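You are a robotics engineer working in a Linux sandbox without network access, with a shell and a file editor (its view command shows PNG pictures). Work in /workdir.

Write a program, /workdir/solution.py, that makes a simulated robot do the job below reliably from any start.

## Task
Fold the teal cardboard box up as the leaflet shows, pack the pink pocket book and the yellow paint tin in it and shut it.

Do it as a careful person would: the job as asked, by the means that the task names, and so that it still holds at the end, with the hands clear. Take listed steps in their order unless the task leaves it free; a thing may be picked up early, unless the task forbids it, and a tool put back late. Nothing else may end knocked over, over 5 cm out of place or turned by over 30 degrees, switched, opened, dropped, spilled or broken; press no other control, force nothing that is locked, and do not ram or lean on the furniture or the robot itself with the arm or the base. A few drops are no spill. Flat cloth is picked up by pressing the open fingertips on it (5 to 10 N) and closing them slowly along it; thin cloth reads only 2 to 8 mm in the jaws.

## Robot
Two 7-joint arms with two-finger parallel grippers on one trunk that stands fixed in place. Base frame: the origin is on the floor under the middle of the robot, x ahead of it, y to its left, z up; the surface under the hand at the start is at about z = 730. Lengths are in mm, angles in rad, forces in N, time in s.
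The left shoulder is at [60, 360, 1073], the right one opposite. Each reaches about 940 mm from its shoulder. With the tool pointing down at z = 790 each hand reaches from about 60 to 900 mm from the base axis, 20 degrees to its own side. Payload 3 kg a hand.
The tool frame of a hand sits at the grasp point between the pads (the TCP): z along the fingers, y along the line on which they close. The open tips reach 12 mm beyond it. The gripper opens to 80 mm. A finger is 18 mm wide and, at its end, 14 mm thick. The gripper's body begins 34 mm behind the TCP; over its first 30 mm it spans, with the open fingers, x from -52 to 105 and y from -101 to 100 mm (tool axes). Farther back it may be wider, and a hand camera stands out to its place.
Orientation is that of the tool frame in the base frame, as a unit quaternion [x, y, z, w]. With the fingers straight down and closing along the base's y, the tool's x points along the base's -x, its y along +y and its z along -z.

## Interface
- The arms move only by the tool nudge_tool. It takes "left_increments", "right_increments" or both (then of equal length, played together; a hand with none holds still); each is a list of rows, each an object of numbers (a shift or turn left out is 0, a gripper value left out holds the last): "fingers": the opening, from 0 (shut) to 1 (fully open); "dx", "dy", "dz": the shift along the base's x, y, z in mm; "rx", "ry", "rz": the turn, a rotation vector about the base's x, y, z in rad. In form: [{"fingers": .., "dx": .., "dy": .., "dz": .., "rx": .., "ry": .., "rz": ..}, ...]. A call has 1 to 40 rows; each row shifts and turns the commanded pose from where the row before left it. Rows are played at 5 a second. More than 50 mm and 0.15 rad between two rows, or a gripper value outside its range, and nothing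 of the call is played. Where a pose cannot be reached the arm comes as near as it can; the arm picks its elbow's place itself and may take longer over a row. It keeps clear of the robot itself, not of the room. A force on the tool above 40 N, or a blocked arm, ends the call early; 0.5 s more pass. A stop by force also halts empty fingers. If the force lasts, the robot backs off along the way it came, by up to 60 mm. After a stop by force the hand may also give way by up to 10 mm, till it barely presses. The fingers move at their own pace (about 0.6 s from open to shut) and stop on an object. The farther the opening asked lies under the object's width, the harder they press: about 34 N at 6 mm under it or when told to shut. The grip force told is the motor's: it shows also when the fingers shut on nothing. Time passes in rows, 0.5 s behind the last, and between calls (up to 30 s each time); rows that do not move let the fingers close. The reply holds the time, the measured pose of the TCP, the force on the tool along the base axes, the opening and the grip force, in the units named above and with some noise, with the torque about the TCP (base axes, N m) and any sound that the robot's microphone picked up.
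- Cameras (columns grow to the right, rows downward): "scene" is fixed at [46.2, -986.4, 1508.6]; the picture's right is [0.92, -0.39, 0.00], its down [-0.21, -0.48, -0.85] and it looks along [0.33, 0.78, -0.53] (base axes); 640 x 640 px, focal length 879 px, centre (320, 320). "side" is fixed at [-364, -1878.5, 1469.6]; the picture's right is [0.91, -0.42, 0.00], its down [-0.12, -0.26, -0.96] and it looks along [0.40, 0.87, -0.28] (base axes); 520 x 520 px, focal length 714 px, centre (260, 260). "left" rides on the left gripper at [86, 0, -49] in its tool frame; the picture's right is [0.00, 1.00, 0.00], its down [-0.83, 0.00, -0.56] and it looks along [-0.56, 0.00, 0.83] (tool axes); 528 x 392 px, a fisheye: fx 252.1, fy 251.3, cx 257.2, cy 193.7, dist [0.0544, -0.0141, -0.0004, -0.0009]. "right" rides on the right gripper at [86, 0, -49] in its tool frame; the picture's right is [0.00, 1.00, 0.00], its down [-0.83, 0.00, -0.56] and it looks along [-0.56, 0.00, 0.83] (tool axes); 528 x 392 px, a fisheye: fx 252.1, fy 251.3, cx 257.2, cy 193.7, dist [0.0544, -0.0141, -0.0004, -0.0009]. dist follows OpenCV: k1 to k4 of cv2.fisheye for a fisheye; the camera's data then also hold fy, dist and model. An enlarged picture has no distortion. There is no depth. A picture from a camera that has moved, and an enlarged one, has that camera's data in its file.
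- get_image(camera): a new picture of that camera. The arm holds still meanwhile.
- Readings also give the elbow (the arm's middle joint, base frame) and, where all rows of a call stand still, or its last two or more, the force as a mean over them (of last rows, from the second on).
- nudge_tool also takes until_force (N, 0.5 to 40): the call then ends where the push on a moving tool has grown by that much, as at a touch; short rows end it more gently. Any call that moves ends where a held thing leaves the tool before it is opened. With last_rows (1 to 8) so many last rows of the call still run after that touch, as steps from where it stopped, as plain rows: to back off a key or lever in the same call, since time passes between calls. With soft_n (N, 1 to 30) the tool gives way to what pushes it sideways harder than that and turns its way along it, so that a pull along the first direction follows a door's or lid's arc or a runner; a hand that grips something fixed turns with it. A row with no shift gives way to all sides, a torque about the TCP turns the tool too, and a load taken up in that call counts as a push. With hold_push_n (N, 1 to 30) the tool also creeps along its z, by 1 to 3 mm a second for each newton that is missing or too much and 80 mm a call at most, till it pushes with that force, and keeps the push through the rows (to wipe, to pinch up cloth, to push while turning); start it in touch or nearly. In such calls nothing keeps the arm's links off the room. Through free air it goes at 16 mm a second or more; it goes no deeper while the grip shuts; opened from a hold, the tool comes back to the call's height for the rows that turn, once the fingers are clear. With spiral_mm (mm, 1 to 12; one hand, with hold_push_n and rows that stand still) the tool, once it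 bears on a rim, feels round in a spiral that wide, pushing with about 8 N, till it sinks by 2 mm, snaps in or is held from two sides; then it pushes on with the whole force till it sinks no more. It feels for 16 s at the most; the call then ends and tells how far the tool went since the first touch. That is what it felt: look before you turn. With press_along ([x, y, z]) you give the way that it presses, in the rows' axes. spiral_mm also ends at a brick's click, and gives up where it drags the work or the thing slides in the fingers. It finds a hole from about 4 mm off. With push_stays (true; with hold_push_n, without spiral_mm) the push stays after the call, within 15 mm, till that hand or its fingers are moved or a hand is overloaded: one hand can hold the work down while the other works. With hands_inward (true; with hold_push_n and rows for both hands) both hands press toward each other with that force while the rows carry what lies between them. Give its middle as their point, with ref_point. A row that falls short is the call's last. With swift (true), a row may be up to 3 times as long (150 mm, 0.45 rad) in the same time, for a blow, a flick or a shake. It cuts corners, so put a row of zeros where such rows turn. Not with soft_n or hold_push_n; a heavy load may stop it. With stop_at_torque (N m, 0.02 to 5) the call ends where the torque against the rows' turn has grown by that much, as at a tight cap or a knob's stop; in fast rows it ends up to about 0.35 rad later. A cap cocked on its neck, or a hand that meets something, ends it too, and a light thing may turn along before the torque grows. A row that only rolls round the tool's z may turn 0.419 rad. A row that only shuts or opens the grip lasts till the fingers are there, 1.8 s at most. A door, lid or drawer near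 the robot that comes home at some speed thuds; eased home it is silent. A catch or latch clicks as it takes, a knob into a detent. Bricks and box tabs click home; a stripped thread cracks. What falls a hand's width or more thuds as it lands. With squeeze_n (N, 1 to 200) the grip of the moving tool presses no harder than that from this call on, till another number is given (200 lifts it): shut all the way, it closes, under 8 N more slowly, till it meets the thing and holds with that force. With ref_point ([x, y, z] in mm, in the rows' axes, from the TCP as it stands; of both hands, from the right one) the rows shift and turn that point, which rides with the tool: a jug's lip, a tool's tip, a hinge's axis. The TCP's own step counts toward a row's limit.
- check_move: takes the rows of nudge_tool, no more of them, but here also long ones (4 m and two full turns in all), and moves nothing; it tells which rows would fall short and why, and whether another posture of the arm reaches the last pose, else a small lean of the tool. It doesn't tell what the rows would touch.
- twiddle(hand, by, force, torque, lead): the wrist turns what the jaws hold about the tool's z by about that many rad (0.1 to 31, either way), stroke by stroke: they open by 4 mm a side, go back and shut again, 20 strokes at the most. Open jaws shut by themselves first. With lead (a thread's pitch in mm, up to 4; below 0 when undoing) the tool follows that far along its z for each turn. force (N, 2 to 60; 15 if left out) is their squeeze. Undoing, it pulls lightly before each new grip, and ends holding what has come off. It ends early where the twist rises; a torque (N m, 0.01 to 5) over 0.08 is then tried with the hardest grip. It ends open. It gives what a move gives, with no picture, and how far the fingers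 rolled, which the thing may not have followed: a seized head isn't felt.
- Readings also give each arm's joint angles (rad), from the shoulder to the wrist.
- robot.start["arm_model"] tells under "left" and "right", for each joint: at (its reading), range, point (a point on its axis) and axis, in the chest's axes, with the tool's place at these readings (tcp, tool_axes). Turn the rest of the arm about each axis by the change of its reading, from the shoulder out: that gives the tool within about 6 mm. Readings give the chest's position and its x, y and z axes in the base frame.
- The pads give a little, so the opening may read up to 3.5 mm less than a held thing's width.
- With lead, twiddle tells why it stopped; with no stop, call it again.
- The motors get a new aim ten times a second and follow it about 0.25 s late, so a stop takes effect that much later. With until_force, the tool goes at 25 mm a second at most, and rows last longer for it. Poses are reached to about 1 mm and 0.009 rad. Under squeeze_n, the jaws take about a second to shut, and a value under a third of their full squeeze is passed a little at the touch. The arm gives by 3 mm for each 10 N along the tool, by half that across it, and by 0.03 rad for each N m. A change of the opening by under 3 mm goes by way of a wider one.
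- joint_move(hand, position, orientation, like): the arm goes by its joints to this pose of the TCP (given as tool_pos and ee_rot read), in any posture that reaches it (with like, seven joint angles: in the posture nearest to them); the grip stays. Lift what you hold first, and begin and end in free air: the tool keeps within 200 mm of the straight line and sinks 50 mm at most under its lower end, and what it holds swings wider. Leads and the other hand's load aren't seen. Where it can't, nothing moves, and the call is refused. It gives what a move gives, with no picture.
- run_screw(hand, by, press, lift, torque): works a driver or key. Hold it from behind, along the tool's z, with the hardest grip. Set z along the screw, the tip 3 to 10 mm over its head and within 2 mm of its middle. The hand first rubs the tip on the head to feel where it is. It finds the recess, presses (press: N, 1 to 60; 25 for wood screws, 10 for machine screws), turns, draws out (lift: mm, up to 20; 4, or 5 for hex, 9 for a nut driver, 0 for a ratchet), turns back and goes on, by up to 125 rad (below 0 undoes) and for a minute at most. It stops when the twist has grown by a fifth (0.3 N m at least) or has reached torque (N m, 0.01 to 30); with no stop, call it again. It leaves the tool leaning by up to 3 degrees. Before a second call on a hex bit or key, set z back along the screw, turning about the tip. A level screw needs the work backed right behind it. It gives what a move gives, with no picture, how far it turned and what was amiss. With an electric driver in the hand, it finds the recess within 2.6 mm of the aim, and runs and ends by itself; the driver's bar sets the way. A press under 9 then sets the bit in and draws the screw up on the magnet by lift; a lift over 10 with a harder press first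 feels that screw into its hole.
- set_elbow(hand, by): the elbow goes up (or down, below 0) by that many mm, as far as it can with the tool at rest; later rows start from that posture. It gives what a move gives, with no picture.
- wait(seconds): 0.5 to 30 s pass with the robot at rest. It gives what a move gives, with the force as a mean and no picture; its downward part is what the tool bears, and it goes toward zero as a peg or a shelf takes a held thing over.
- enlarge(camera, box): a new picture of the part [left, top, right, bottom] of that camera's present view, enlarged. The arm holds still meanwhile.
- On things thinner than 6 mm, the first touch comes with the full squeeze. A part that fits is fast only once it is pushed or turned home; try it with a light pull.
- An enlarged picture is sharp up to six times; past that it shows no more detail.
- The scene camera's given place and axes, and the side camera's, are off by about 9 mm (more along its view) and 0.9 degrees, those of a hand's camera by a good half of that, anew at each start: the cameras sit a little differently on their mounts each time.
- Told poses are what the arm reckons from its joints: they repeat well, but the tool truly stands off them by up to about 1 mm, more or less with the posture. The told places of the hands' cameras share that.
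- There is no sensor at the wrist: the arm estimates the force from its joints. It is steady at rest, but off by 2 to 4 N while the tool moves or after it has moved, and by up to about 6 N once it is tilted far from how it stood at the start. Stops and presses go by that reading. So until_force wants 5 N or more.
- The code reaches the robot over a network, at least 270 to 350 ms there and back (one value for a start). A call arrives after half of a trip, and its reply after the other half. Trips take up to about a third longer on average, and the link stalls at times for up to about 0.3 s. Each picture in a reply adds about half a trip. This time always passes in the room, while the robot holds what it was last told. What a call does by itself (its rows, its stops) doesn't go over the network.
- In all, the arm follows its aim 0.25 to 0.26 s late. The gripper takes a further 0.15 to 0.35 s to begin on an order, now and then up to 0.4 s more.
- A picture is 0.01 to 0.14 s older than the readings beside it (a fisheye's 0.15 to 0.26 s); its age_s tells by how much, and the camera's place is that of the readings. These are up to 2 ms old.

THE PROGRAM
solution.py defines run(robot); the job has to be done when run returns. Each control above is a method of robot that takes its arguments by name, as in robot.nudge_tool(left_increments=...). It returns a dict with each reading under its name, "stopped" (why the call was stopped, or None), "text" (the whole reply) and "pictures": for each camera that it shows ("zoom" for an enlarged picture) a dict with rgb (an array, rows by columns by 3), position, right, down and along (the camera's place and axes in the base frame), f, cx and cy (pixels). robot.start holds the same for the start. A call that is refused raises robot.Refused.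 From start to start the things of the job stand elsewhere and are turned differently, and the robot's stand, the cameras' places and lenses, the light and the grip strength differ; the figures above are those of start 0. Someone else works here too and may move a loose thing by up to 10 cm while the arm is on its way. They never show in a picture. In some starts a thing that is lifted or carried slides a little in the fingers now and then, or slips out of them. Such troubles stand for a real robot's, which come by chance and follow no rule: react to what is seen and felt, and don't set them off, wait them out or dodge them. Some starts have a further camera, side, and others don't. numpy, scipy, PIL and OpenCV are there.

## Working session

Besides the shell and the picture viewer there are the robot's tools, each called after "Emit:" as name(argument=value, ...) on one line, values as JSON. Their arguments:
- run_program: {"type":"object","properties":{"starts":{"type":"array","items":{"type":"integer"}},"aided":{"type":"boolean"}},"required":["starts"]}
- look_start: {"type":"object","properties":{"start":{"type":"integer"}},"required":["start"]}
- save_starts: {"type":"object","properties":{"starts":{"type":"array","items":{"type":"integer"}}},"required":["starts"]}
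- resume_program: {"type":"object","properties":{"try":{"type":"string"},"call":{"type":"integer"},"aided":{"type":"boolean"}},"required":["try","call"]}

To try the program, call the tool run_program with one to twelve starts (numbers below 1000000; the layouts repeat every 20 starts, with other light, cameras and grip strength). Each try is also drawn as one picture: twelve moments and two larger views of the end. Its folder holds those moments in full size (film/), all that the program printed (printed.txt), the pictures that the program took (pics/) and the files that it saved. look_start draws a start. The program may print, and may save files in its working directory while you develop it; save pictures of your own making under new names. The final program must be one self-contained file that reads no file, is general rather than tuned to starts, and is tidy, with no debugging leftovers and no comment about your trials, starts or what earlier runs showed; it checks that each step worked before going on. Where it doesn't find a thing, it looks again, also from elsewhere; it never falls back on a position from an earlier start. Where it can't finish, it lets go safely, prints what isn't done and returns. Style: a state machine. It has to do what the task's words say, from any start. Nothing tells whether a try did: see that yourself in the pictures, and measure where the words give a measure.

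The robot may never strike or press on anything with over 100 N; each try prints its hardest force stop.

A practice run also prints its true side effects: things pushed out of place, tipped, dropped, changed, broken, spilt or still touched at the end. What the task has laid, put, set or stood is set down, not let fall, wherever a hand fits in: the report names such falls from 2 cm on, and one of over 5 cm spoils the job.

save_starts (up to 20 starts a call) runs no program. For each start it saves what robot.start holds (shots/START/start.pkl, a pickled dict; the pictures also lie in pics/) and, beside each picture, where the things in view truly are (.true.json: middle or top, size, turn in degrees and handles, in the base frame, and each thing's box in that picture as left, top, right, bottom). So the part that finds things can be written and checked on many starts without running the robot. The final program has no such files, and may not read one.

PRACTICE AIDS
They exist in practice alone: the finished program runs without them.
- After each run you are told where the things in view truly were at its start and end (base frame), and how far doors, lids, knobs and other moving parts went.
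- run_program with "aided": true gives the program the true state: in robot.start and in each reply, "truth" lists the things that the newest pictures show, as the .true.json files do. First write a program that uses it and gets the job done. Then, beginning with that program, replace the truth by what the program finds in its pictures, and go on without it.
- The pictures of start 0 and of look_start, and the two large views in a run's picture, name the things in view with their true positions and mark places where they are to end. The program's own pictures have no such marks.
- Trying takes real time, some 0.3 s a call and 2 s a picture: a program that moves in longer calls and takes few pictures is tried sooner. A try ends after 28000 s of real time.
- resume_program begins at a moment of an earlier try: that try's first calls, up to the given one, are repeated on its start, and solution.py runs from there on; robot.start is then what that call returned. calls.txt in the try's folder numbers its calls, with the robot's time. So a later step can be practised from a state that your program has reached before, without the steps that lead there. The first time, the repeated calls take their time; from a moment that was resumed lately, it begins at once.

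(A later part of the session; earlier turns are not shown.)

Emit:
run_program(starts=[12], aided=true)

```text
start 12: the program ran to its end; ended at 3 s after 2 calls; force stops 1, the hardest at 40 N; side effects: none; picture: runs/002_start12/film.png
truly, at the start (base frame, mm): teal cardboard box middle [368.0, -9.0, 731.0], turned -19.0 degrees; pink pocket book middle [385.0, 350.0, 740.0], turned 110.0 degrees; teal cardboard box inside top [369.0, -8.0, 733.0], turned -19.0 degrees; yellow paint tin middle [609.0, 325.0, 739.0], turned -107.0 degrees; box leaflet middle [667.0, -14.0, 863.0], turned -95.0 degrees; teal cardboard box right side middle [468.0, -44.0, 731.0], turned to -0.0 degrees (shut 90.0, open 0.0); teal cardboard box right back ear middle [501.0, 51.0, 731.0], turned to 0.0 degrees (shut 90.0, open 0.0); teal cardboard box back wall middle [402.0, 86.0, 731.0], turned to -0.0 degrees (shut 90.0, open 0.0); teal cardboard box right front ear middle [434.0, -141.0, 731.0], turned to -0.0 degrees (shut 90.0, open 0.0); teal cardboard box lid flap middle [463.0, 262.0, 731.0], turned to 0.0 degrees (shut 90.0, open 0.0); teal cardboard box right lid wing middle [524.0, 148.0, 731.0], turned to 0.0 degrees (shut 90.0, open 0.0); teal cardboard box front wall middle [335.0, -104.0, 731.0], turned to -0.0 degrees (shut 90.0, open 0.0); teal cardboard box wall top middle [326.0, -130.0, 731.0], turned to -0.0 degrees (shut 90.0, open 0.0); teal cardboard box lid middle [433.0, 176.0, 731.0], turned to 0.0 degrees (shut 90.0, open 0.0); teal cardboard box inner wall middle [318.0, -156.0, 731.0], turned to 0.0 degrees (shut 90.0, open 0.0); teal cardboard box left side middle [269.0, 25.0, 731.0], turned to -0.0 degrees (shut 90.0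, open 0.0)
truly, at the end (base frame, mm): teal cardboard box middle [368.0, -9.0, 731.0], turned -19.0 degrees; pink pocket book middle [385.0, 350.0, 740.0], turned 110.0 degrees; teal cardboard box inside top [369.0, -8.0, 733.0], turned -19.0 degrees; yellow paint tin middle [609.0, 325.0, 739.0], turned -107.0 degrees; brown sample album middle [629.0, -412.0, 1096.0], turned -90.0 degrees; black sample album middle [627.0, -453.0, 1083.0], turned -90.0 degrees; teal cardboard box lid flap middle [463.0, 262.0, 731.0], turned to 0.0 degrees (shut 90.0, open 0.0); brown sample album middle [635.0, -489.0, 1139.0], turned -90.0 degrees; teal cardboard box right front ear middle [434.0, -141.0, 731.0], turned to -0.0 degrees (shut 90.0, open 0.0); teal cardboard box lid middle [433.0, 176.0, 731.0], turned to 0.0 degrees (shut 90.0, open 0.0); teal cardboard box inner wall middle [318.0, -156.0, 731.0], turned to 0.0 degrees (shut 90.0, open 0.0); teal cardboard box wall top middle [326.0, -130.0, 731.0], turned to -0.0 degrees (shut 90.0, open 0.0); teal cardboard box right lid wing middle [524.0, 148.0, 731.0], turned to 0.0 degrees (shut 90.0, open 0.0); teal cardboard box front wall middle [335.0, -104.0, 731.0], turned to -0.0 degrees (shut 90.0, open 0.0); teal cardboard box left lid wing middle [344.0, 210.0, 731.0], turned to 0.0 degrees (shut 90.0, open 0.0); teal cardboard box right side middle [468.0, -44.0, 731.0], turned to -0.0 degrees (shut 90.0, open 0.0)
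truly, parts that move: teal cardboard box right side turns from 90 (shut) to 0 (open) degrees: -0 at the start, -0 to -0 on the way, -0 at the end; teal cardboard box right back ear turns from 90 (shut) to 0 (open) degrees: 0 at the start, 0 to 0 on the way, 0 at the end; teal cardboard box back wall turns from 90 (shut) to 0 (open) degrees: -0 at the start, -0 to -0 on the way, -0 at the end; teal cardboard box right front ear turns from 90 (shut) to 0 (open) degrees: -0 at the start, -0 to -0 on the way, -0 at the end; teal cardboard box lid flap turns from 90 (shut) to 0 (open) degrees: 0 at the start, 0 to 0 on the way, 0 at the end; teal cardboard box right lid wing turns from 90 (shut) to 0 (open) degrees: 0 at the start, 0 to 0 on the way, 0 at the end; teal cardboard box front wall turns from 90 (shut) to 0 (open) degrees: -0 at the start, -0 to -0 on the way, -0 at the end; teal cardboard box wall top turns from 90 (shut) to 0 (open) degrees: -0 at the start, -0 to -0 on the way, -0 at the end
paint tin', 'centre': [609.0, 325.0, 739.0], 'size': [100.0, 48.0, 19.0], 'yaw': -107.0, 'tilt': 0, 'foot_top_z': [730.0, 749.0]}
{'name': 'brown sample album', 'centre': [629.0, -412.0, 1096.0], 'size': [44.0, 182.0, 218.0], 'yaw': -90.0, 'tilt': 0, 'foot_top_z': [987.0, 1205.0]}
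{'name': 'black sample album', 'centre': [627.0, -453.0, 1083.0], 'size': [29.0, 225.0, 192.0], 'yaw': -90.0, 'tilt': 0, 'foot_top_z': [987.0, 1179.0]}
{'name': 'teal cardboard box lid flap', 'centre': [463.0, 262.0, 731.0], 'handles': [[467.0, 274.0, 731.0]], 'moves': 'turns', 'axis': [0.94, -0.33, 0.0], 'pivot': [456.0, 243.0, 731.0], 'now': 0.0, 'shut_open': [90.0, 0.0]}
{'name': 'brown sample album', 'centre': [635.0, -489.0, 1139.0], 'size': [32.0, 188.0, 304.0], 'yaw': -90.0, 'tilt': 0, 'foot_top_z': [987.0, 1291.0]}
{'name': 'teal cardboard box right front ear', 'centre': [434.0, -141.0, 731.0], 'handles': [[423.0, -161.0, 731.0]], 'moves': 'turns', 'axis': [-0.94, 0.33, 0.0], 'pivot': [445.0, -113.0, 731.0], 'now': -0.0, 'shut_open': [90.0, 0.0]}
{'name': 'teal cardboard box lid', 'centre': [433.0, 176.0, 731.0], 'moves': 'turns', 'axis': [0.94, -0.33, 0.0], 'pivot': [409.0, 108.0, 731.0], 'now': 0.0, 'shut_open': [90.0, 0.0]}
{'name': 'teal cardboard box inner wall', 'centre': [318.0, -156.0, 731.0], 'handles': [[312.0, -171.0, 731.0]], 'moves': 'turns', 'axis': [-0.94, 0.33, 0.0], 'pivot': [325.0, -133.0, 731.0], 'now': 0.0, 'shut_open': [90.0, 0.0]}
{'name': 'teal cardboard box wall top', 'centre': [326.0, -130.0, 731.0], 'moves': 'turns', 'axis': [-0.94, 0.33, 0.0], 'pivot': [328.0, -127.0, 731.0], 'now': -0.0, 'shut_open': [90.0, 0.0]}
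{'name': 'teal cardboard box right lid wing', 'centre': [524.0, 148.0, 731.0], 'handles': [[541.0, 154.0, 731.0]], 'moves': 'turns', 'axis': [-0.33, -0.94, 0.0], 'pivot': [506.0, 151.0, 731.0], 'now': 0.0, 'shut_open': [90.0, 0.0]}
{'name': 'teal cardboard box front wall', 'centre': [335.0, -104.0, 731.0], 'moves': 'turns', 'axis': [-0.94, 0.33, 0.0], 'pivot': [343.0, -82.0, 731.0], 'now': -0.0, 'shut_open': [90.0, 0.0]}
{'name': 'teal cardboard box left lid wing', 'centre': [344.0, 210.0, 731.0], 'handles': [[335.0, 225.0, 731.0]], 'moves': 'turns', 'axis': [0.33, 0.94, 0.0], 'pivot': [360.0, 201.0, 731.0], 'now': 0.0, 'shut_open': [90.0, 0.0]}
{'name': 'teal cardboard box right side', 'centre': [468.0, -44.0, 731.0], 'moves': 'turns', 'axis': [-0.33, -0.94, 0.0], 'pivot': [445.0, -36.0, 731.0], 'now': -0.0, 'shut_open': [90.0, 0.0]}
```

View /workdir/tmp/m12.png

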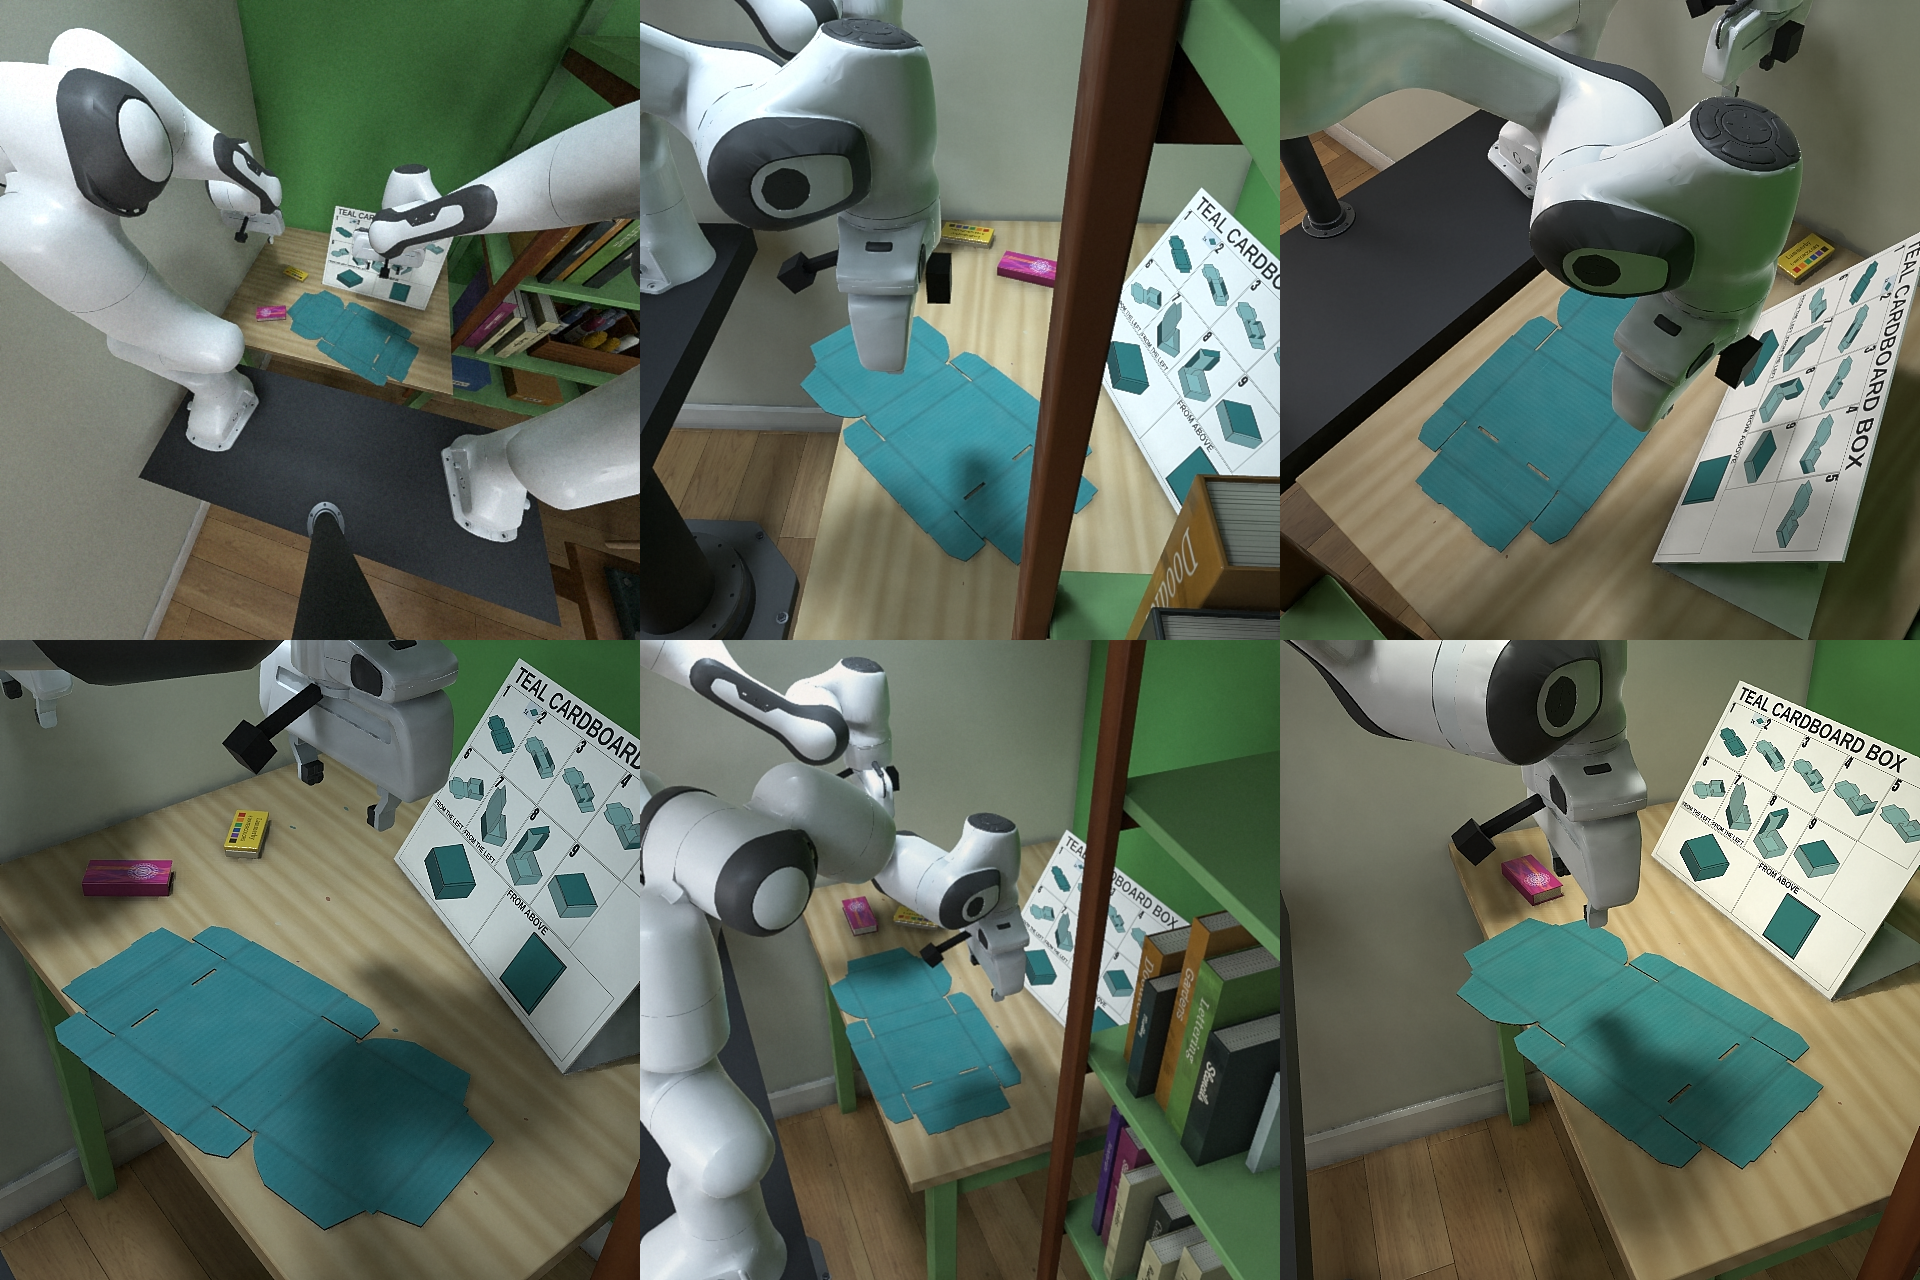

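View /workdir/runs/002_start12/film.png

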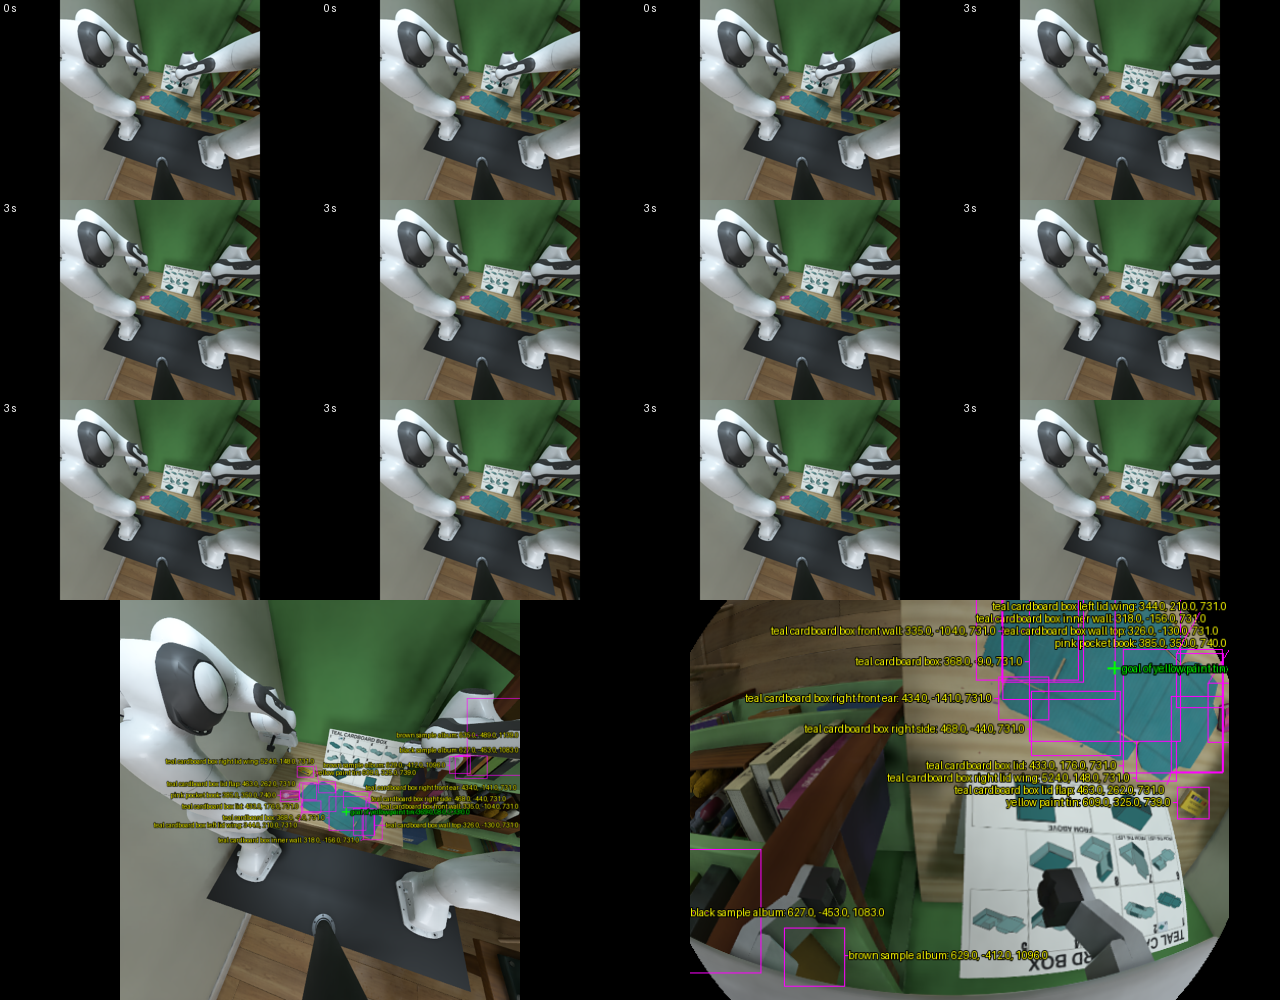

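```bash
cd /workdir && ls -R runs | head -60; head -40 runs/002_start12/printed.txt | grep -v "^{'name" | cut -c1-400; cat runs/002_start12/calls.txt | cut -c1-300
```

```text
runs:
002_start12

runs/002_start12:
calls.txt
film
film.png
pics
printed.txt
sc.png
solution.py

runs/002_start12/film:
00_0s.png
01_0s.png
02_0s.png
03_3s.png
04_3s.png
05_3s.png
06_3s.png
07_3s.png
08_3s.png
09_3s.png
10_3s.png
11_3s.png

runs/002_start12/pics:
000_left.json
000_left.png
000_right.json
000_right.png
000_scene.json
000_scene.png
000_side.json
000_side.png
002_scene.json
002_scene.png
clock: 2.5
left_tool_pos: [529.0, 416.3, 967.3]
left_ee_rot: [0.001, 1.0, 0.0, 0.0]
left_force: [-0.9, -0.9, -0.8]
left_torque: [0.05, -0.05, 0.13]
left_width: 79.9
left_finger_force: 0.0
left_joint angles: [-0.122, -0.075, 0.003, 2.45, 0.0, 0.764, -0.12]
left_elbow: [117.9, 367.0, 1393.7]
right_tool_pos: [443.0, -246.1, 1046.8]
right_ee_rot: [-0.004, 1.0, -0.002, 0.004]
right_force: [0.0, -1.1, -0.2]
right_torque: [0.38, 0.06, 0.08]
right_width: 79.9
right_finger_force: 0.0
right_joint angles: [0.396, -0.431, -0.101, 2.58, -0.059, 0.984, 0.328]
right_elbow: [9.8, -390.0, 1394.2]
right joints allow a turn about the tool's z of: [2.618, -4.712]
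chest position: [-0.0, 0.1, 1073.1]
chest axes: [[1.0, -0.0001, -0.0001], [0.0001, 1.0, -0.0001], [0.0001, 0.0001, 1.0]]
head pan, tilt: [0.26, 0.974]
stops so far: 1, the hardest at 40 N
stopped in row 10 (right hand): the force on the tool passed its limit at 40 N (the readings are from after the stop); the commanded pose is now the measured one
dict_keys(['stopped', 'text', 'clock', 'left_tool_pos', 'left_ee_rot', 'left_force', 'left_torque', 'left_width', 'left_finger_force', 'left_joint angles', 'left_elbow', 'right_tool_pos', 'right_ee_rot', 'right_force', 'right_torque', 'right_width', 'right_finger_force', 'right_joint angles', 'right_elbow', "right joints allow a turn about the tool's z of", 'chest position', 'chest axes', 'head pa
1 2.5 s nudge_tool
2 2.9 s get_image
```

```bash
cd /workdir && cat > solution.py <<'E'
import numpy as np, pickle
from PIL import Image
def rows(d,n,r=(0,0,0)):
    return [dict(dx=d[0]/n,dy=d[1]/n,dz=d[2]/n,rx=r[0]/n,ry=r[1]/n,rz=r[2]/n)]*n
def run(robot):
    s=robot.start
    r=robot.nudge_tool(right_increments=rows([-10,70,60],10,(0,-0.45,0)))
    r=robot.get_image(camera='right')
    for i,b in enumerate([[110,20,410,260],[100,130,260,250],[190,130,350,250],[270,130,430,250],[170,70,290,160],[260,70,380,160]]):
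        r=robot.enlarge(camera='right',box=b)
    # view of the blank from above
    r=robot.nudge_tool(right_increments=rows([-60,-140,-20],12,(0,0.45+0.59,0)))
    r=robot.get_image(camera='right')
    out=[r]
    for b in [[60,60,460,330],[60,80,220,200],[60,180,220,300],[180,80,340,200],[180,180,340,300],[300,80,460,200],[300,180,460,300]]:
        out.append(robot.enlarge(camera='right',box=b))
    pickle.dump(out,open('out.pkl','wb'))
    print(out[-1]['text'])
E
```

```text
(no output)
```

Emit:
run_program(starts=[0])

```text
start 0: the program ran to its end; ended at 13 s after 17 calls; force stops 0; side effects: none; picture: runs/003_start0/film.png
truly, at the start (base frame, mm): teal cardboard box middle [433.0, -8.0, 731.0], turned -170.0 degrees; pink pocket book middle [385.0, 450.0, 740.0], turned -47.0 degrees; teal cardboard box inside top [433.0, -9.0, 733.0], turned -170.0 degrees; yellow paint tin middle [508.0, 322.0, 739.0], turned 170.0 degrees; box leaflet middle [696.0, 101.0, 863.0], turned -89.0 degrees; teal cardboard box left side middle [537.0, 11.0, 731.0], turned to -0.0 degrees (shut 90.0, open 0.0); teal cardboard box left back ear middle [554.0, -88.0, 731.0], turned to 0.0 degrees (shut 90.0, open 0.0); teal cardboard box left front ear middle [519.0, 112.0, 731.0], turned to -0.0 degrees (shut 90.0, open 0.0); teal cardboard box front wall middle [416.0, 92.0, 731.0], turned to -0.0 degrees (shut 90.0, open 0.0); teal cardboard box back wall middle [451.0, -107.0, 731.0], turned to -0.0 degrees (shut 90.0, open 0.0); teal cardboard box wall top middle [411.0, 119.0, 731.0], turned to -0.0 degrees (shut 90.0, open 0.0); teal cardboard box left lid wing middle [562.0, -187.0, 731.0], turned to 0.0 degrees (shut 90.0, open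 0.0); teal cardboard box inner wall middle [406.0, 145.0, 731.0], turned to 0.0 degrees (shut 90.0, open 0.0); teal cardboard box lid middle [467.0, -201.0, 731.0], turned to 0.0 degrees (shut 90.0, open 0.0); teal cardboard box right side middle [329.0, -26.0, 731.0], turned to 0.0 degrees (shut 90.0, open 0.0); teal cardboard box right back ear middle [347.0, -125.0, 731.0], turned to 0.0 degrees (shut 90.0, open 0.0)
truly, at the end (base frame, mm): teal cardboard box middle [433.0, -8.0, 731.0], turned -170.0 degrees; pink pocket book middle [385.0, 450.0, 740.0], turned -47.0 degrees; teal cardboard box inside top [433.0, -9.0, 733.0], turned -170.0 degrees; yellow paint tin middle [508.0, 322.0, 739.0], turned 170.0 degrees; teal cardboard box left back ear middle [554.0, -88.0, 731.0], turned to 0.0 degrees (shut 90.0, open 0.0); teal cardboard box left side middle [537.0, 11.0, 731.0], turned to -0.0 degrees (shut 90.0, open 0.0); box leaflet middle [696.0, 101.0, 863.0], turned -89.0 degrees; teal cardboard box back wall middle [451.0, -107.0, 731.0], turned to -0.0 degrees (shut 90.0, open 0.0); teal cardboard box left lid wing middle [562.0, -187.0, 731.0], turned to 0.0 degrees (shut 90.0, open 0.0); teal cardboard box left front ear middle [519.0, 112.0, 731.0], turned to -0.0 degrees (shut 90.0, open 0.0); teal cardboard box lid middle [467.0, -201.0, 731.0], turned to 0.0 degrees (shut 90.0, open 0.0); teal cardboard box front wall middle [416.0, 92.0, 731.0], turned to -0.0 degrees (shut 90.0, open 0.0); teal cardboard box right back ear middle [347.0, -125.0, 731.0], turned to 0.0 degrees (shut 90.0, open 0.0); teal cardboard box right side middle [329.0, -26.0, 731.0], turned to 0.0 degrees (shut 90.0, open 0.0); teal cardboard box wall top middle [411.0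, 119.0, 731.0], turned to -0.0 degrees (shut 90.0, open 0.0); teal cardboard box inner wall middle [406.0, 145.0, 731.0], turned to 0.0 degrees (shut 90.0, open 0.0)
truly, parts that move: teal cardboard box left side turns from 90 (shut) to 0 (open) degrees: -0 at the start, -0 to -0 on the way, -0 at the end; teal cardboard box left back ear turns from 90 (shut) to 0 (open) degrees: 0 at the start, 0 to 0 on the way, 0 at the end; teal cardboard box left front ear turns from 90 (shut) to 0 (open) degrees: -0 at the start, -0 to -0 on the way, -0 at the end; teal cardboard box front wall turns from 90 (shut) to 0 (open) degrees: -0 at the start, -0 to -0 on the way, -0 at the end; teal cardboard box back wall turns from 90 (shut) to 0 (open) degrees: -0 at the start, -0 to -0 on the way, -0 at the end; teal cardboard box wall top turns from 90 (shut) to 0 (open) degrees: -0 at the start, -0 to -0 on the way, -0 at the end; teal cardboard box left lid wing turns from 90 (shut) to 0 (open) degrees: 0 at the start, 0 to 0 on the way, 0 at the end; teal cardboard box inner wall turns from 90 (shut) to 0 (open) degrees: 0 at the start, 0 to 0 on the way, 0 at the end
2.33 times; it has an f, cx and cy of its own
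```

```bash
cd /workdir && ls runs/003_start0/pics | tr '\n' ' '; cat > mont.py <<'E'
import sys
from PIL import Image, ImageDraw
def mont(files,out,cols=3,w=None,rot=0):
    ims=[Image.open(f).convert('RGB') for f in files]
    if rot: ims=[i.rotate(rot,expand=True) for i in ims]
    if w: ims=[i.resize((w,int(i.height*w/i.width)),Image.LANCZOS) for i in ims]
    W=max(i.width for i in ims);H=max(i.height for i in ims)
    rows=(len(ims)+cols-1)//cols
    M=Image.new('RGB',(W*cols,H*rows))
    for k,i in enumerate(ims):
        ImageDraw.Draw(i).text((3,3),files[k].split('/')[-1][:-4],fill=(255,255,0))
        M.paste(i,(W*(k%cols),H*(k//cols)))
    M.save(out)
if __name__=='__main__':
    mont(sys.argv[5:],sys.argv[1],int(sys.argv[2]),int(sys.argv[3]) or None,int(sys.argv[4]))
E
python3 mont.py tmp/a.png 3 600 180 runs/003_start0/pics/00[3-8]*.png; python3 mont.py tmp/b.png 3 600 0 runs/003_start0/pics/01*.png
```

```text
000_left.json 000_left.png 000_right.json 000_right.png 000_scene.json 000_scene.png 000_side.json 000_side.png 002_right.json 002_right.png 003_zoom.json 003_zoom.png 004_zoom.json 004_zoom.png 005_zoom.json 005_zoom.png 006_zoom.json 006_zoom.png 007_zoom.json 007_zoom.png 009_zoom.json 009_zoom.png 011_right.json 011_right.png 012_zoom.json 012_zoom.png 013_zoom.json 013_zoom.png 015_zoom.json 015_zoom.png 016_zoom.json 016_zoom.png 017_zoom.json 017_zoom.png 018_zoom.json 018_zoom.png 019_zoom.json 019_zoom.png 
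```

View /workdir/tmp/a.png

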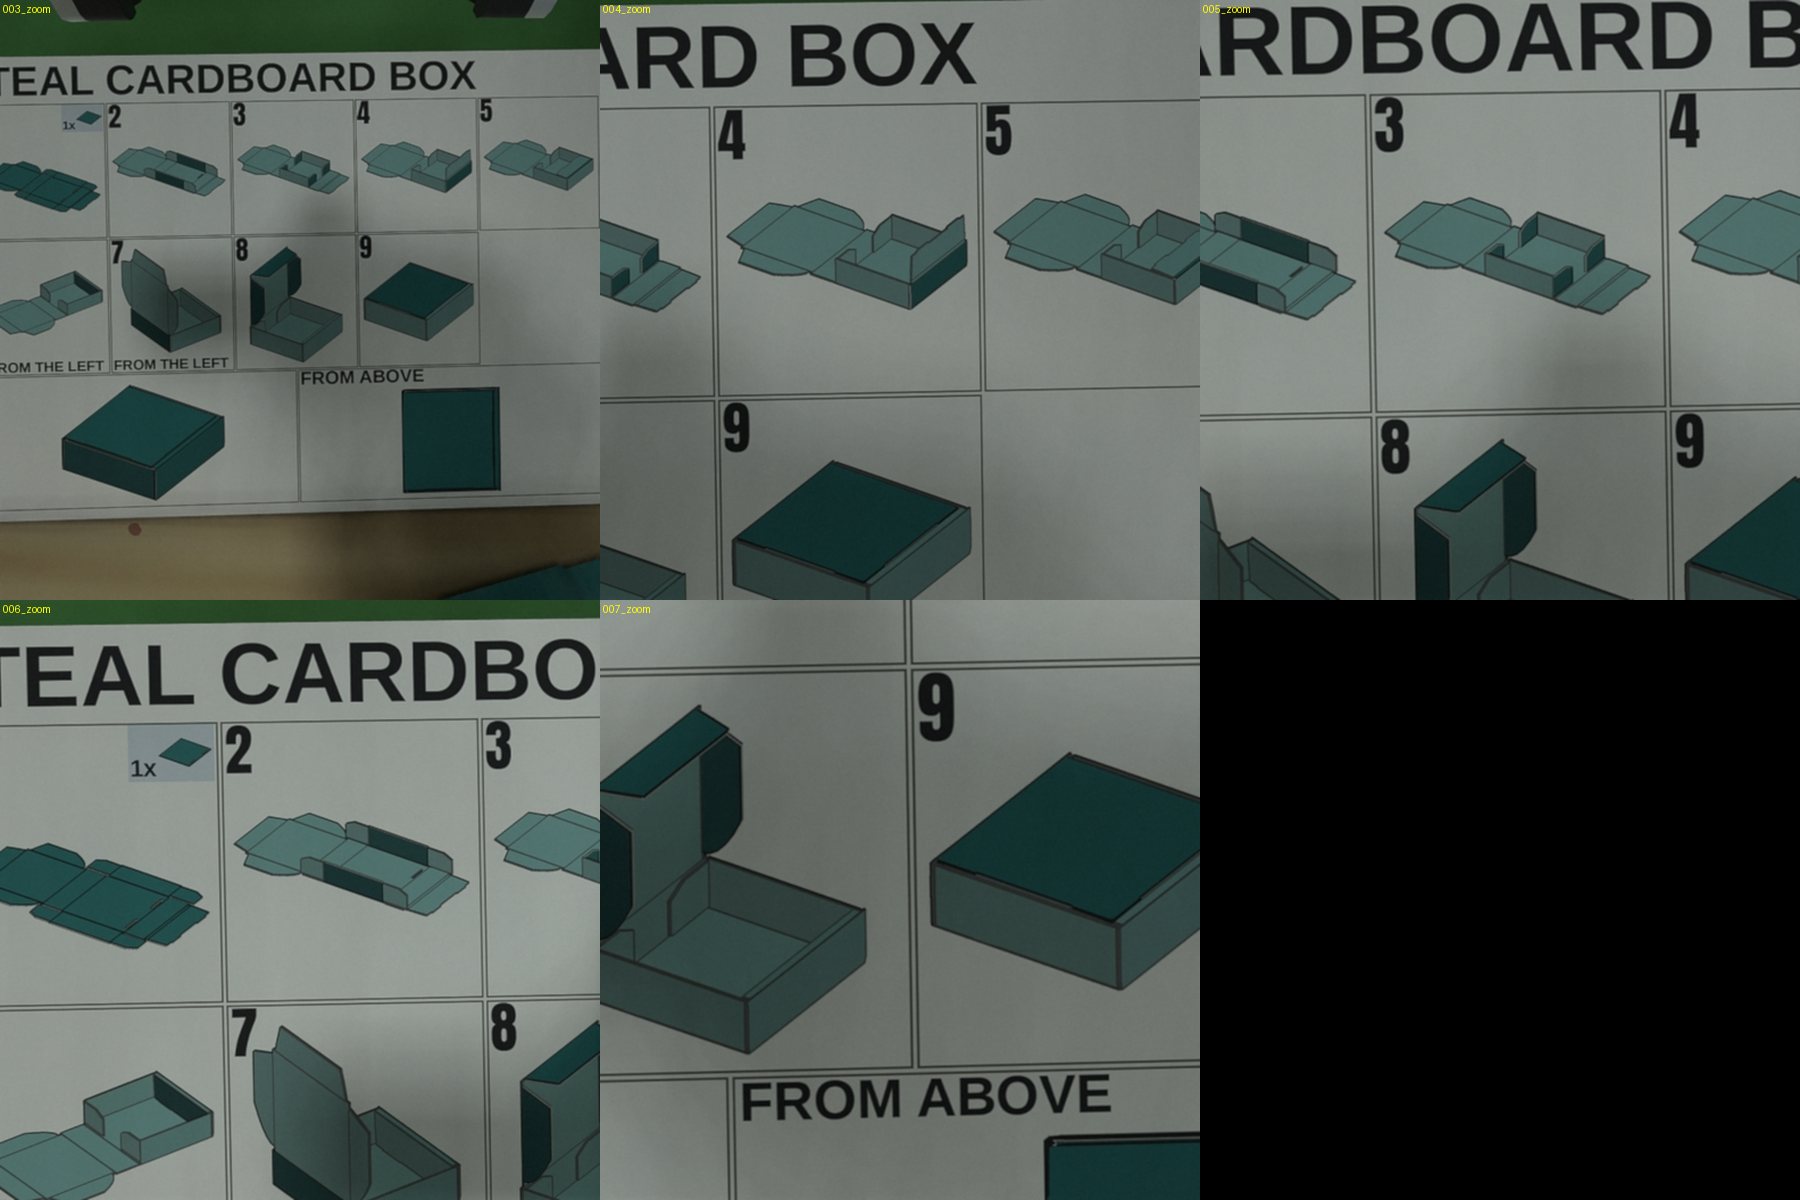

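View /workdir/tmp/b.png

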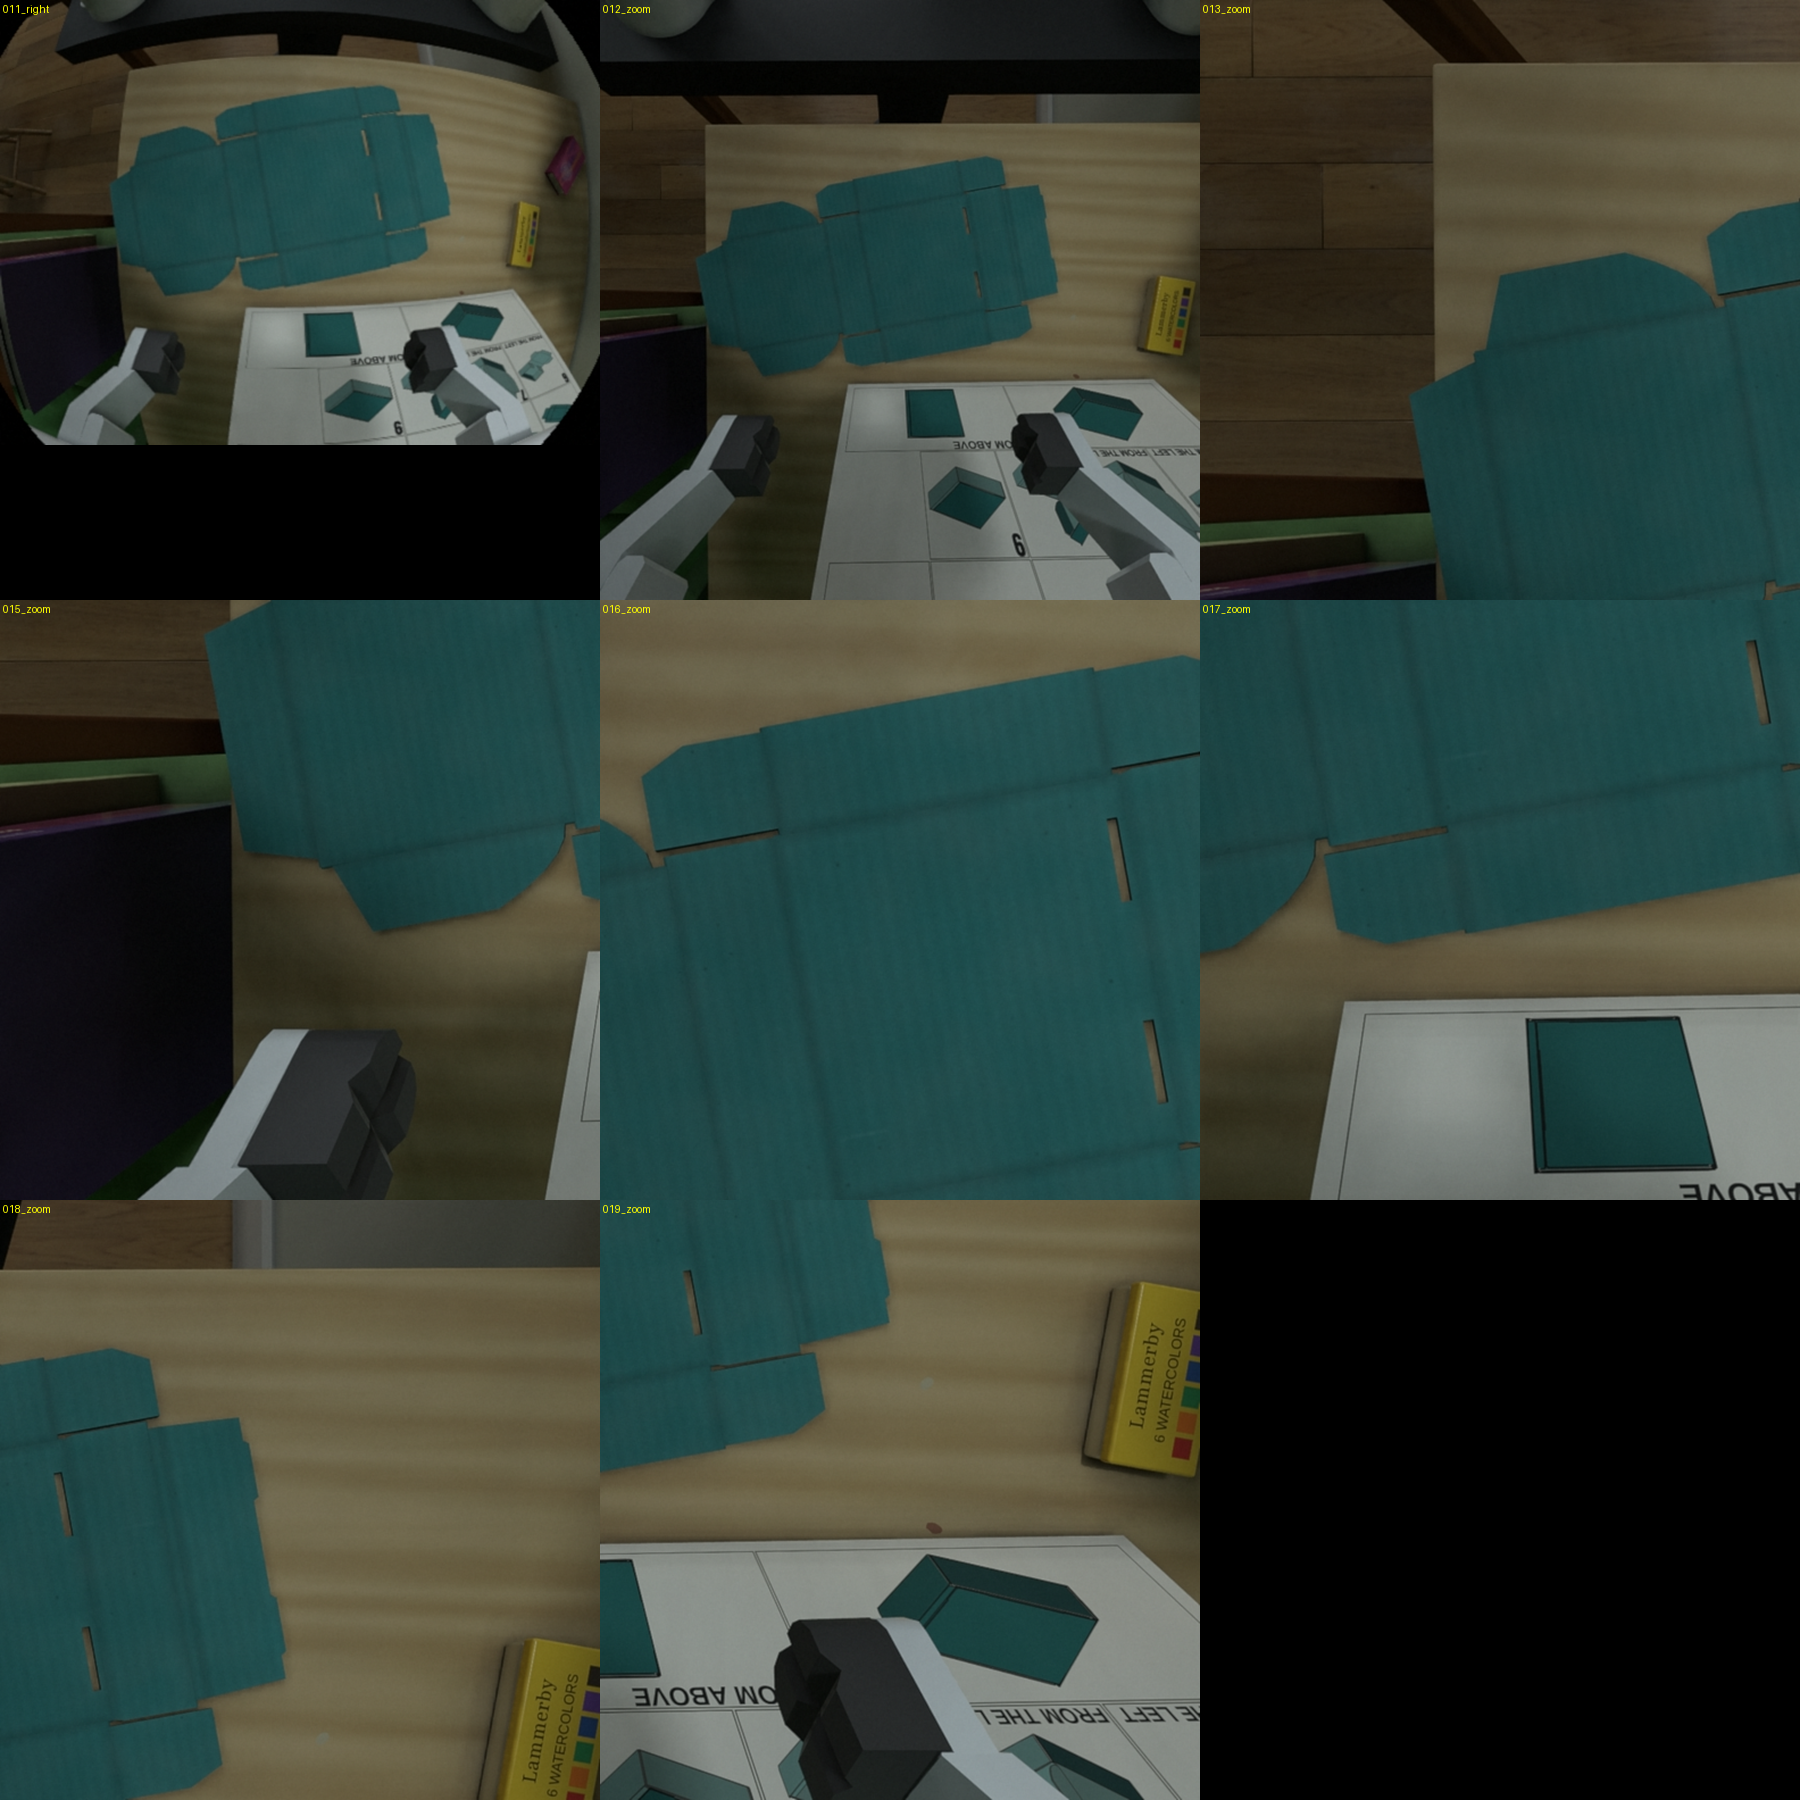

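```bash
cd /workdir && pip list 2>/dev/null | head -50 | tr -s ' ' | tr '\n' ';'; which gcc g++ cc; cat > tmp/geo.py <<'E'
import json,glob,pickle,numpy as np,collections
acc=collections.defaultdict(lambda:collections.defaultdict(list))
for s in range(20):
    T={}
    for f in glob.glob(f'shots/{s}/pics/*.true.json'):
        for t in json.load(open(f))['things']: T[t['name']]=t
    b=T['teal cardboard box'];c=np.array(b['centre']);a=np.radians(b['yaw'])
    R=np.array([[np.cos(a),-np.sin(a),0],[np.sin(a),np.cos(a),0],[0,0,1]])
    for n,t in T.items():
        if 'pivot' in t:
            acc[n]['pivot'].append(R.T@(np.array(t['pivot'])-c))
            acc[n]['centre'].append(R.T@(np.array(t['centre'])-c))
            acc[n]['axis'].append(R.T@(np.array(t['axis'])))
            if 'handles' in t: acc[n]['h'].append(R.T@(np.array(t['handles'][0])-c))
for n,d in sorted(acc.items()):
    print(n[19:],len(d['pivot']),{k:np.mean(v,0).round(1)[:2].tolist() for k,v in d.items()})
E
python3 tmp/geo.py
cat > tmp/rect.py <<'E'
import pickle,numpy as np,cv2
out=pickle.load(open('runs/003_start0/out.pkl','rb'))
print(out[-1]['text'][-400:])
c=np.array([433,-8,733.]);a=np.radians(-170)
R=np.array([[np.cos(a),-np.sin(a),0],[np.sin(a),np.cos(a),0],[0,0,1]])
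k=3
ys=np.arange(-200,330,1/k);xs=np.arange(-150,150,1/k)
Y,X=np.meshgrid(ys,xs)
P=np.stack([X,Y,0*X],-1)@R.T+c
acc=np.zeros(X.shape+(3,));w=np.zeros(X.shape)
for r in out[2:]:
    p=r['pictures']['zoom']
    print({a:b if a!='rgb' else b.shape for a,b in p.items()})
    d=P-p['position'];z=d@p['along']
    u=(d@p['right'])/z*p['f']+p['cx']-.5;v=(d@p['down'])/z*p['f']+p['cy']-.5
    im=cv2.remap(p['rgb'],u.astype('f4'),v.astype('f4'),cv2.INTER_CUBIC)
    h,ww=p['rgb'].shape[:2]
    m=(u>2)&(v>2)&(u<ww-3)&(v<h-3)
    acc+=im*m[...,None];w+=m
im=np.clip(acc/np.maximum(w,1)[...,None]*1.8,0,255).astype('u1')
cv2.imwrite('tmp/rect0.png',im[...,::-1])
for y in range(-200,330,20):
    cv2.line(im,((y+200)*k,0),((y+200)*k,12),(255,255,0));cv2.putText(im,str(y),((y+200)*k-12,24),0,.4,(255,255,0))
for x in range(-140,150,20):
    cv2.line(im,(0,(x+150)*k),(12,(x+150)*k),(255,255,0));cv2.putText(im,str(x),(14,(x+150)*k+4),0,.4,(255,255,0))
cv2.imwrite('tmp/rect.png',im[...,::-1])
E
python3 tmp/rect.py | cut -c1-420 | head -12
```

```text
back wall 19 {'pivot': [-0.1, 76.7], 'centre': [-0.0, 100.9], 'axis': [1.0, -0.0]}
front wall 20 {'pivot': [-0.0, -76.6], 'centre': [-0.0, -100.7], 'axis': [-1.0, 0.0]}
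inner wall 17 {'pivot': [-0.1, -131.3], 'centre': [-0.0, -154.9], 'axis': [-1.0, 0.0], 'h': [-0.0, -170.7]}
left back ear 13 {'pivot': [-106.4, 73.0], 'centre': [-105.7, 100.2], 'axis': [1.0, 0.0], 'h': [-96.1, 120.6]}
left front ear 15 {'pivot': [-106.3, -73.2], 'centre': [-105.4, -102.7], 'axis': [-1.0, 0.0], 'h': [-95.7, -125.4]}
left lid wing 12 {'pivot': [-77.9, 196.2], 'centre': [-96.0, 199.1], 'axis': [-0.0, 1.0], 'h': [-109.6, 209.9]}
left side 19 {'pivot': [-81.5, -0.1], 'centre': [-105.6, -0.1], 'axis': [0.0, 1.0]}
lid 18 {'pivot': [-0.1, 124.6], 'centre': [-0.1, 196.3], 'axis': [1.0, -0.0]}
lid flap 15 {'pivot': [-0.1, 267.6], 'centre': [-0.2, 287.3], 'axis': [1.0, -0.0], 'h': [-0.1, 299.7]}
right back ear 17 {'pivot': [106.3, 73.1], 'centre': [105.4, 100.3], 'axis': [1.0, -0.0], 'h': [101.1, 120.8]}
right front ear 14 {'pivot': [106.3, -73.1], 'centre': [105.5, -102.4], 'axis': [-1.0, 0.0], 'h': [101.3, -125.2]}
right lid wing 16 {'pivot': [77.0, 196.3], 'centre': [95.4, 199.3], 'axis': [-0.0, -1.0], 'h': [109.3, 210.4]}
right side 18 {'pivot': [81.5, 0.1], 'centre': [105.6, 0.0], 'axis': [-0.0, -1.0]}
wall top 17 {'pivot': [0.1, -124.6], 'centre': [0.0, -128.0], 'axis': [-1.0, 0.0]}
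2.33 times; it has an f, cx and cy of its own
{'position': array([ 486.1,  -48.2, 1117.1]), 'right': array([-0.0026,  1.    ,  0.0012]), 'down': array([1.    , 0.0026, 0.0067]), 'along': array([ 0.0066,  0.0012, -1.    ]), 'f': 594.9, 'cx': 616.1, 'cy': 432.8, 'age_s': 0.2, 'rgb': (528, 528, 3)}
{'position': array([ 486.1,  -48.2, 1117.1]), 'right': array([-0.0026,  1.    ,  0.0012]), 'down': array([1.    , 0.0026, 0.0067]), 'along': array([ 0.0067,  0.0012, -1.    ]), 'f': 602.6, 'cx': 617.3, 'cy': 116.9, 'age_s': 0.182, 'rgb': (528, 528, 3)}
{'position': array([ 486.1,  -48.2, 1117.1]), 'right': array([-0.0026,  1.    ,  0.0012]), 'down': array([1.    , 0.0026, 0.0067]), 'along': array([ 0.0067,  0.0012, -1.    ]), 'f': 759.2, 'cx': 253.8, 'cy': 442.6, 'age_s': 0.171, 'rgb': (528, 528, 3)}
{'position': array([ 486.1,  -48.2, 1117.1]), 'right': array([-0.0026,  1.    ,  0.0012]), 'down': array([1.    , 0.0026, 0.0067]), 'along': array([ 0.0067,  0.0012, -1.    ]), 'f': 765.2, 'cx': 253.9, 'cy': 109.0, 'age_s': 0.173, 'rgb': (528, 528, 3)}
{'position': array([ 486.1,  -48.2, 1117.1]), 'right': array([-0.0026,  1.    ,  0.0012]), 'down': array([1.    , 0.0026, 0.0067]), 'along': array([ 0.0067,  0.0012, -1.    ]), 'f': 579.9, 'cx': -99.5, 'cy': 431.4, 'age_s': 0.199, 'rgb': (528, 528, 3)}
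{'position': array([ 486.1,  -48.2, 1117.1]), 'right': array([-0.0026,  1.    ,  0.0012]), 'down': array([1.    , 0.0026, 0.0067]), 'along': array([ 0.0067,  0.0012, -1.    ]), 'f': 587.6, 'cx': -100.8, 'cy': 118.4, 'age_s': 0.201, 'rgb': (528, 528, 3)}which: no gcc in (/usr/local/sbin:/usr/local/bin:/usr/sbin:/usr/bin:/sbin:/bin)
which: no g++ in (/usr/local/sbin:/usr/local/bin:/usr/sbin:/usr/bin:/sbin:/bin)
which: no cc in (/usr/local/sbin:/usr/local/bin:/usr/sbin:/usr/bin:/sbin:/bin)
```

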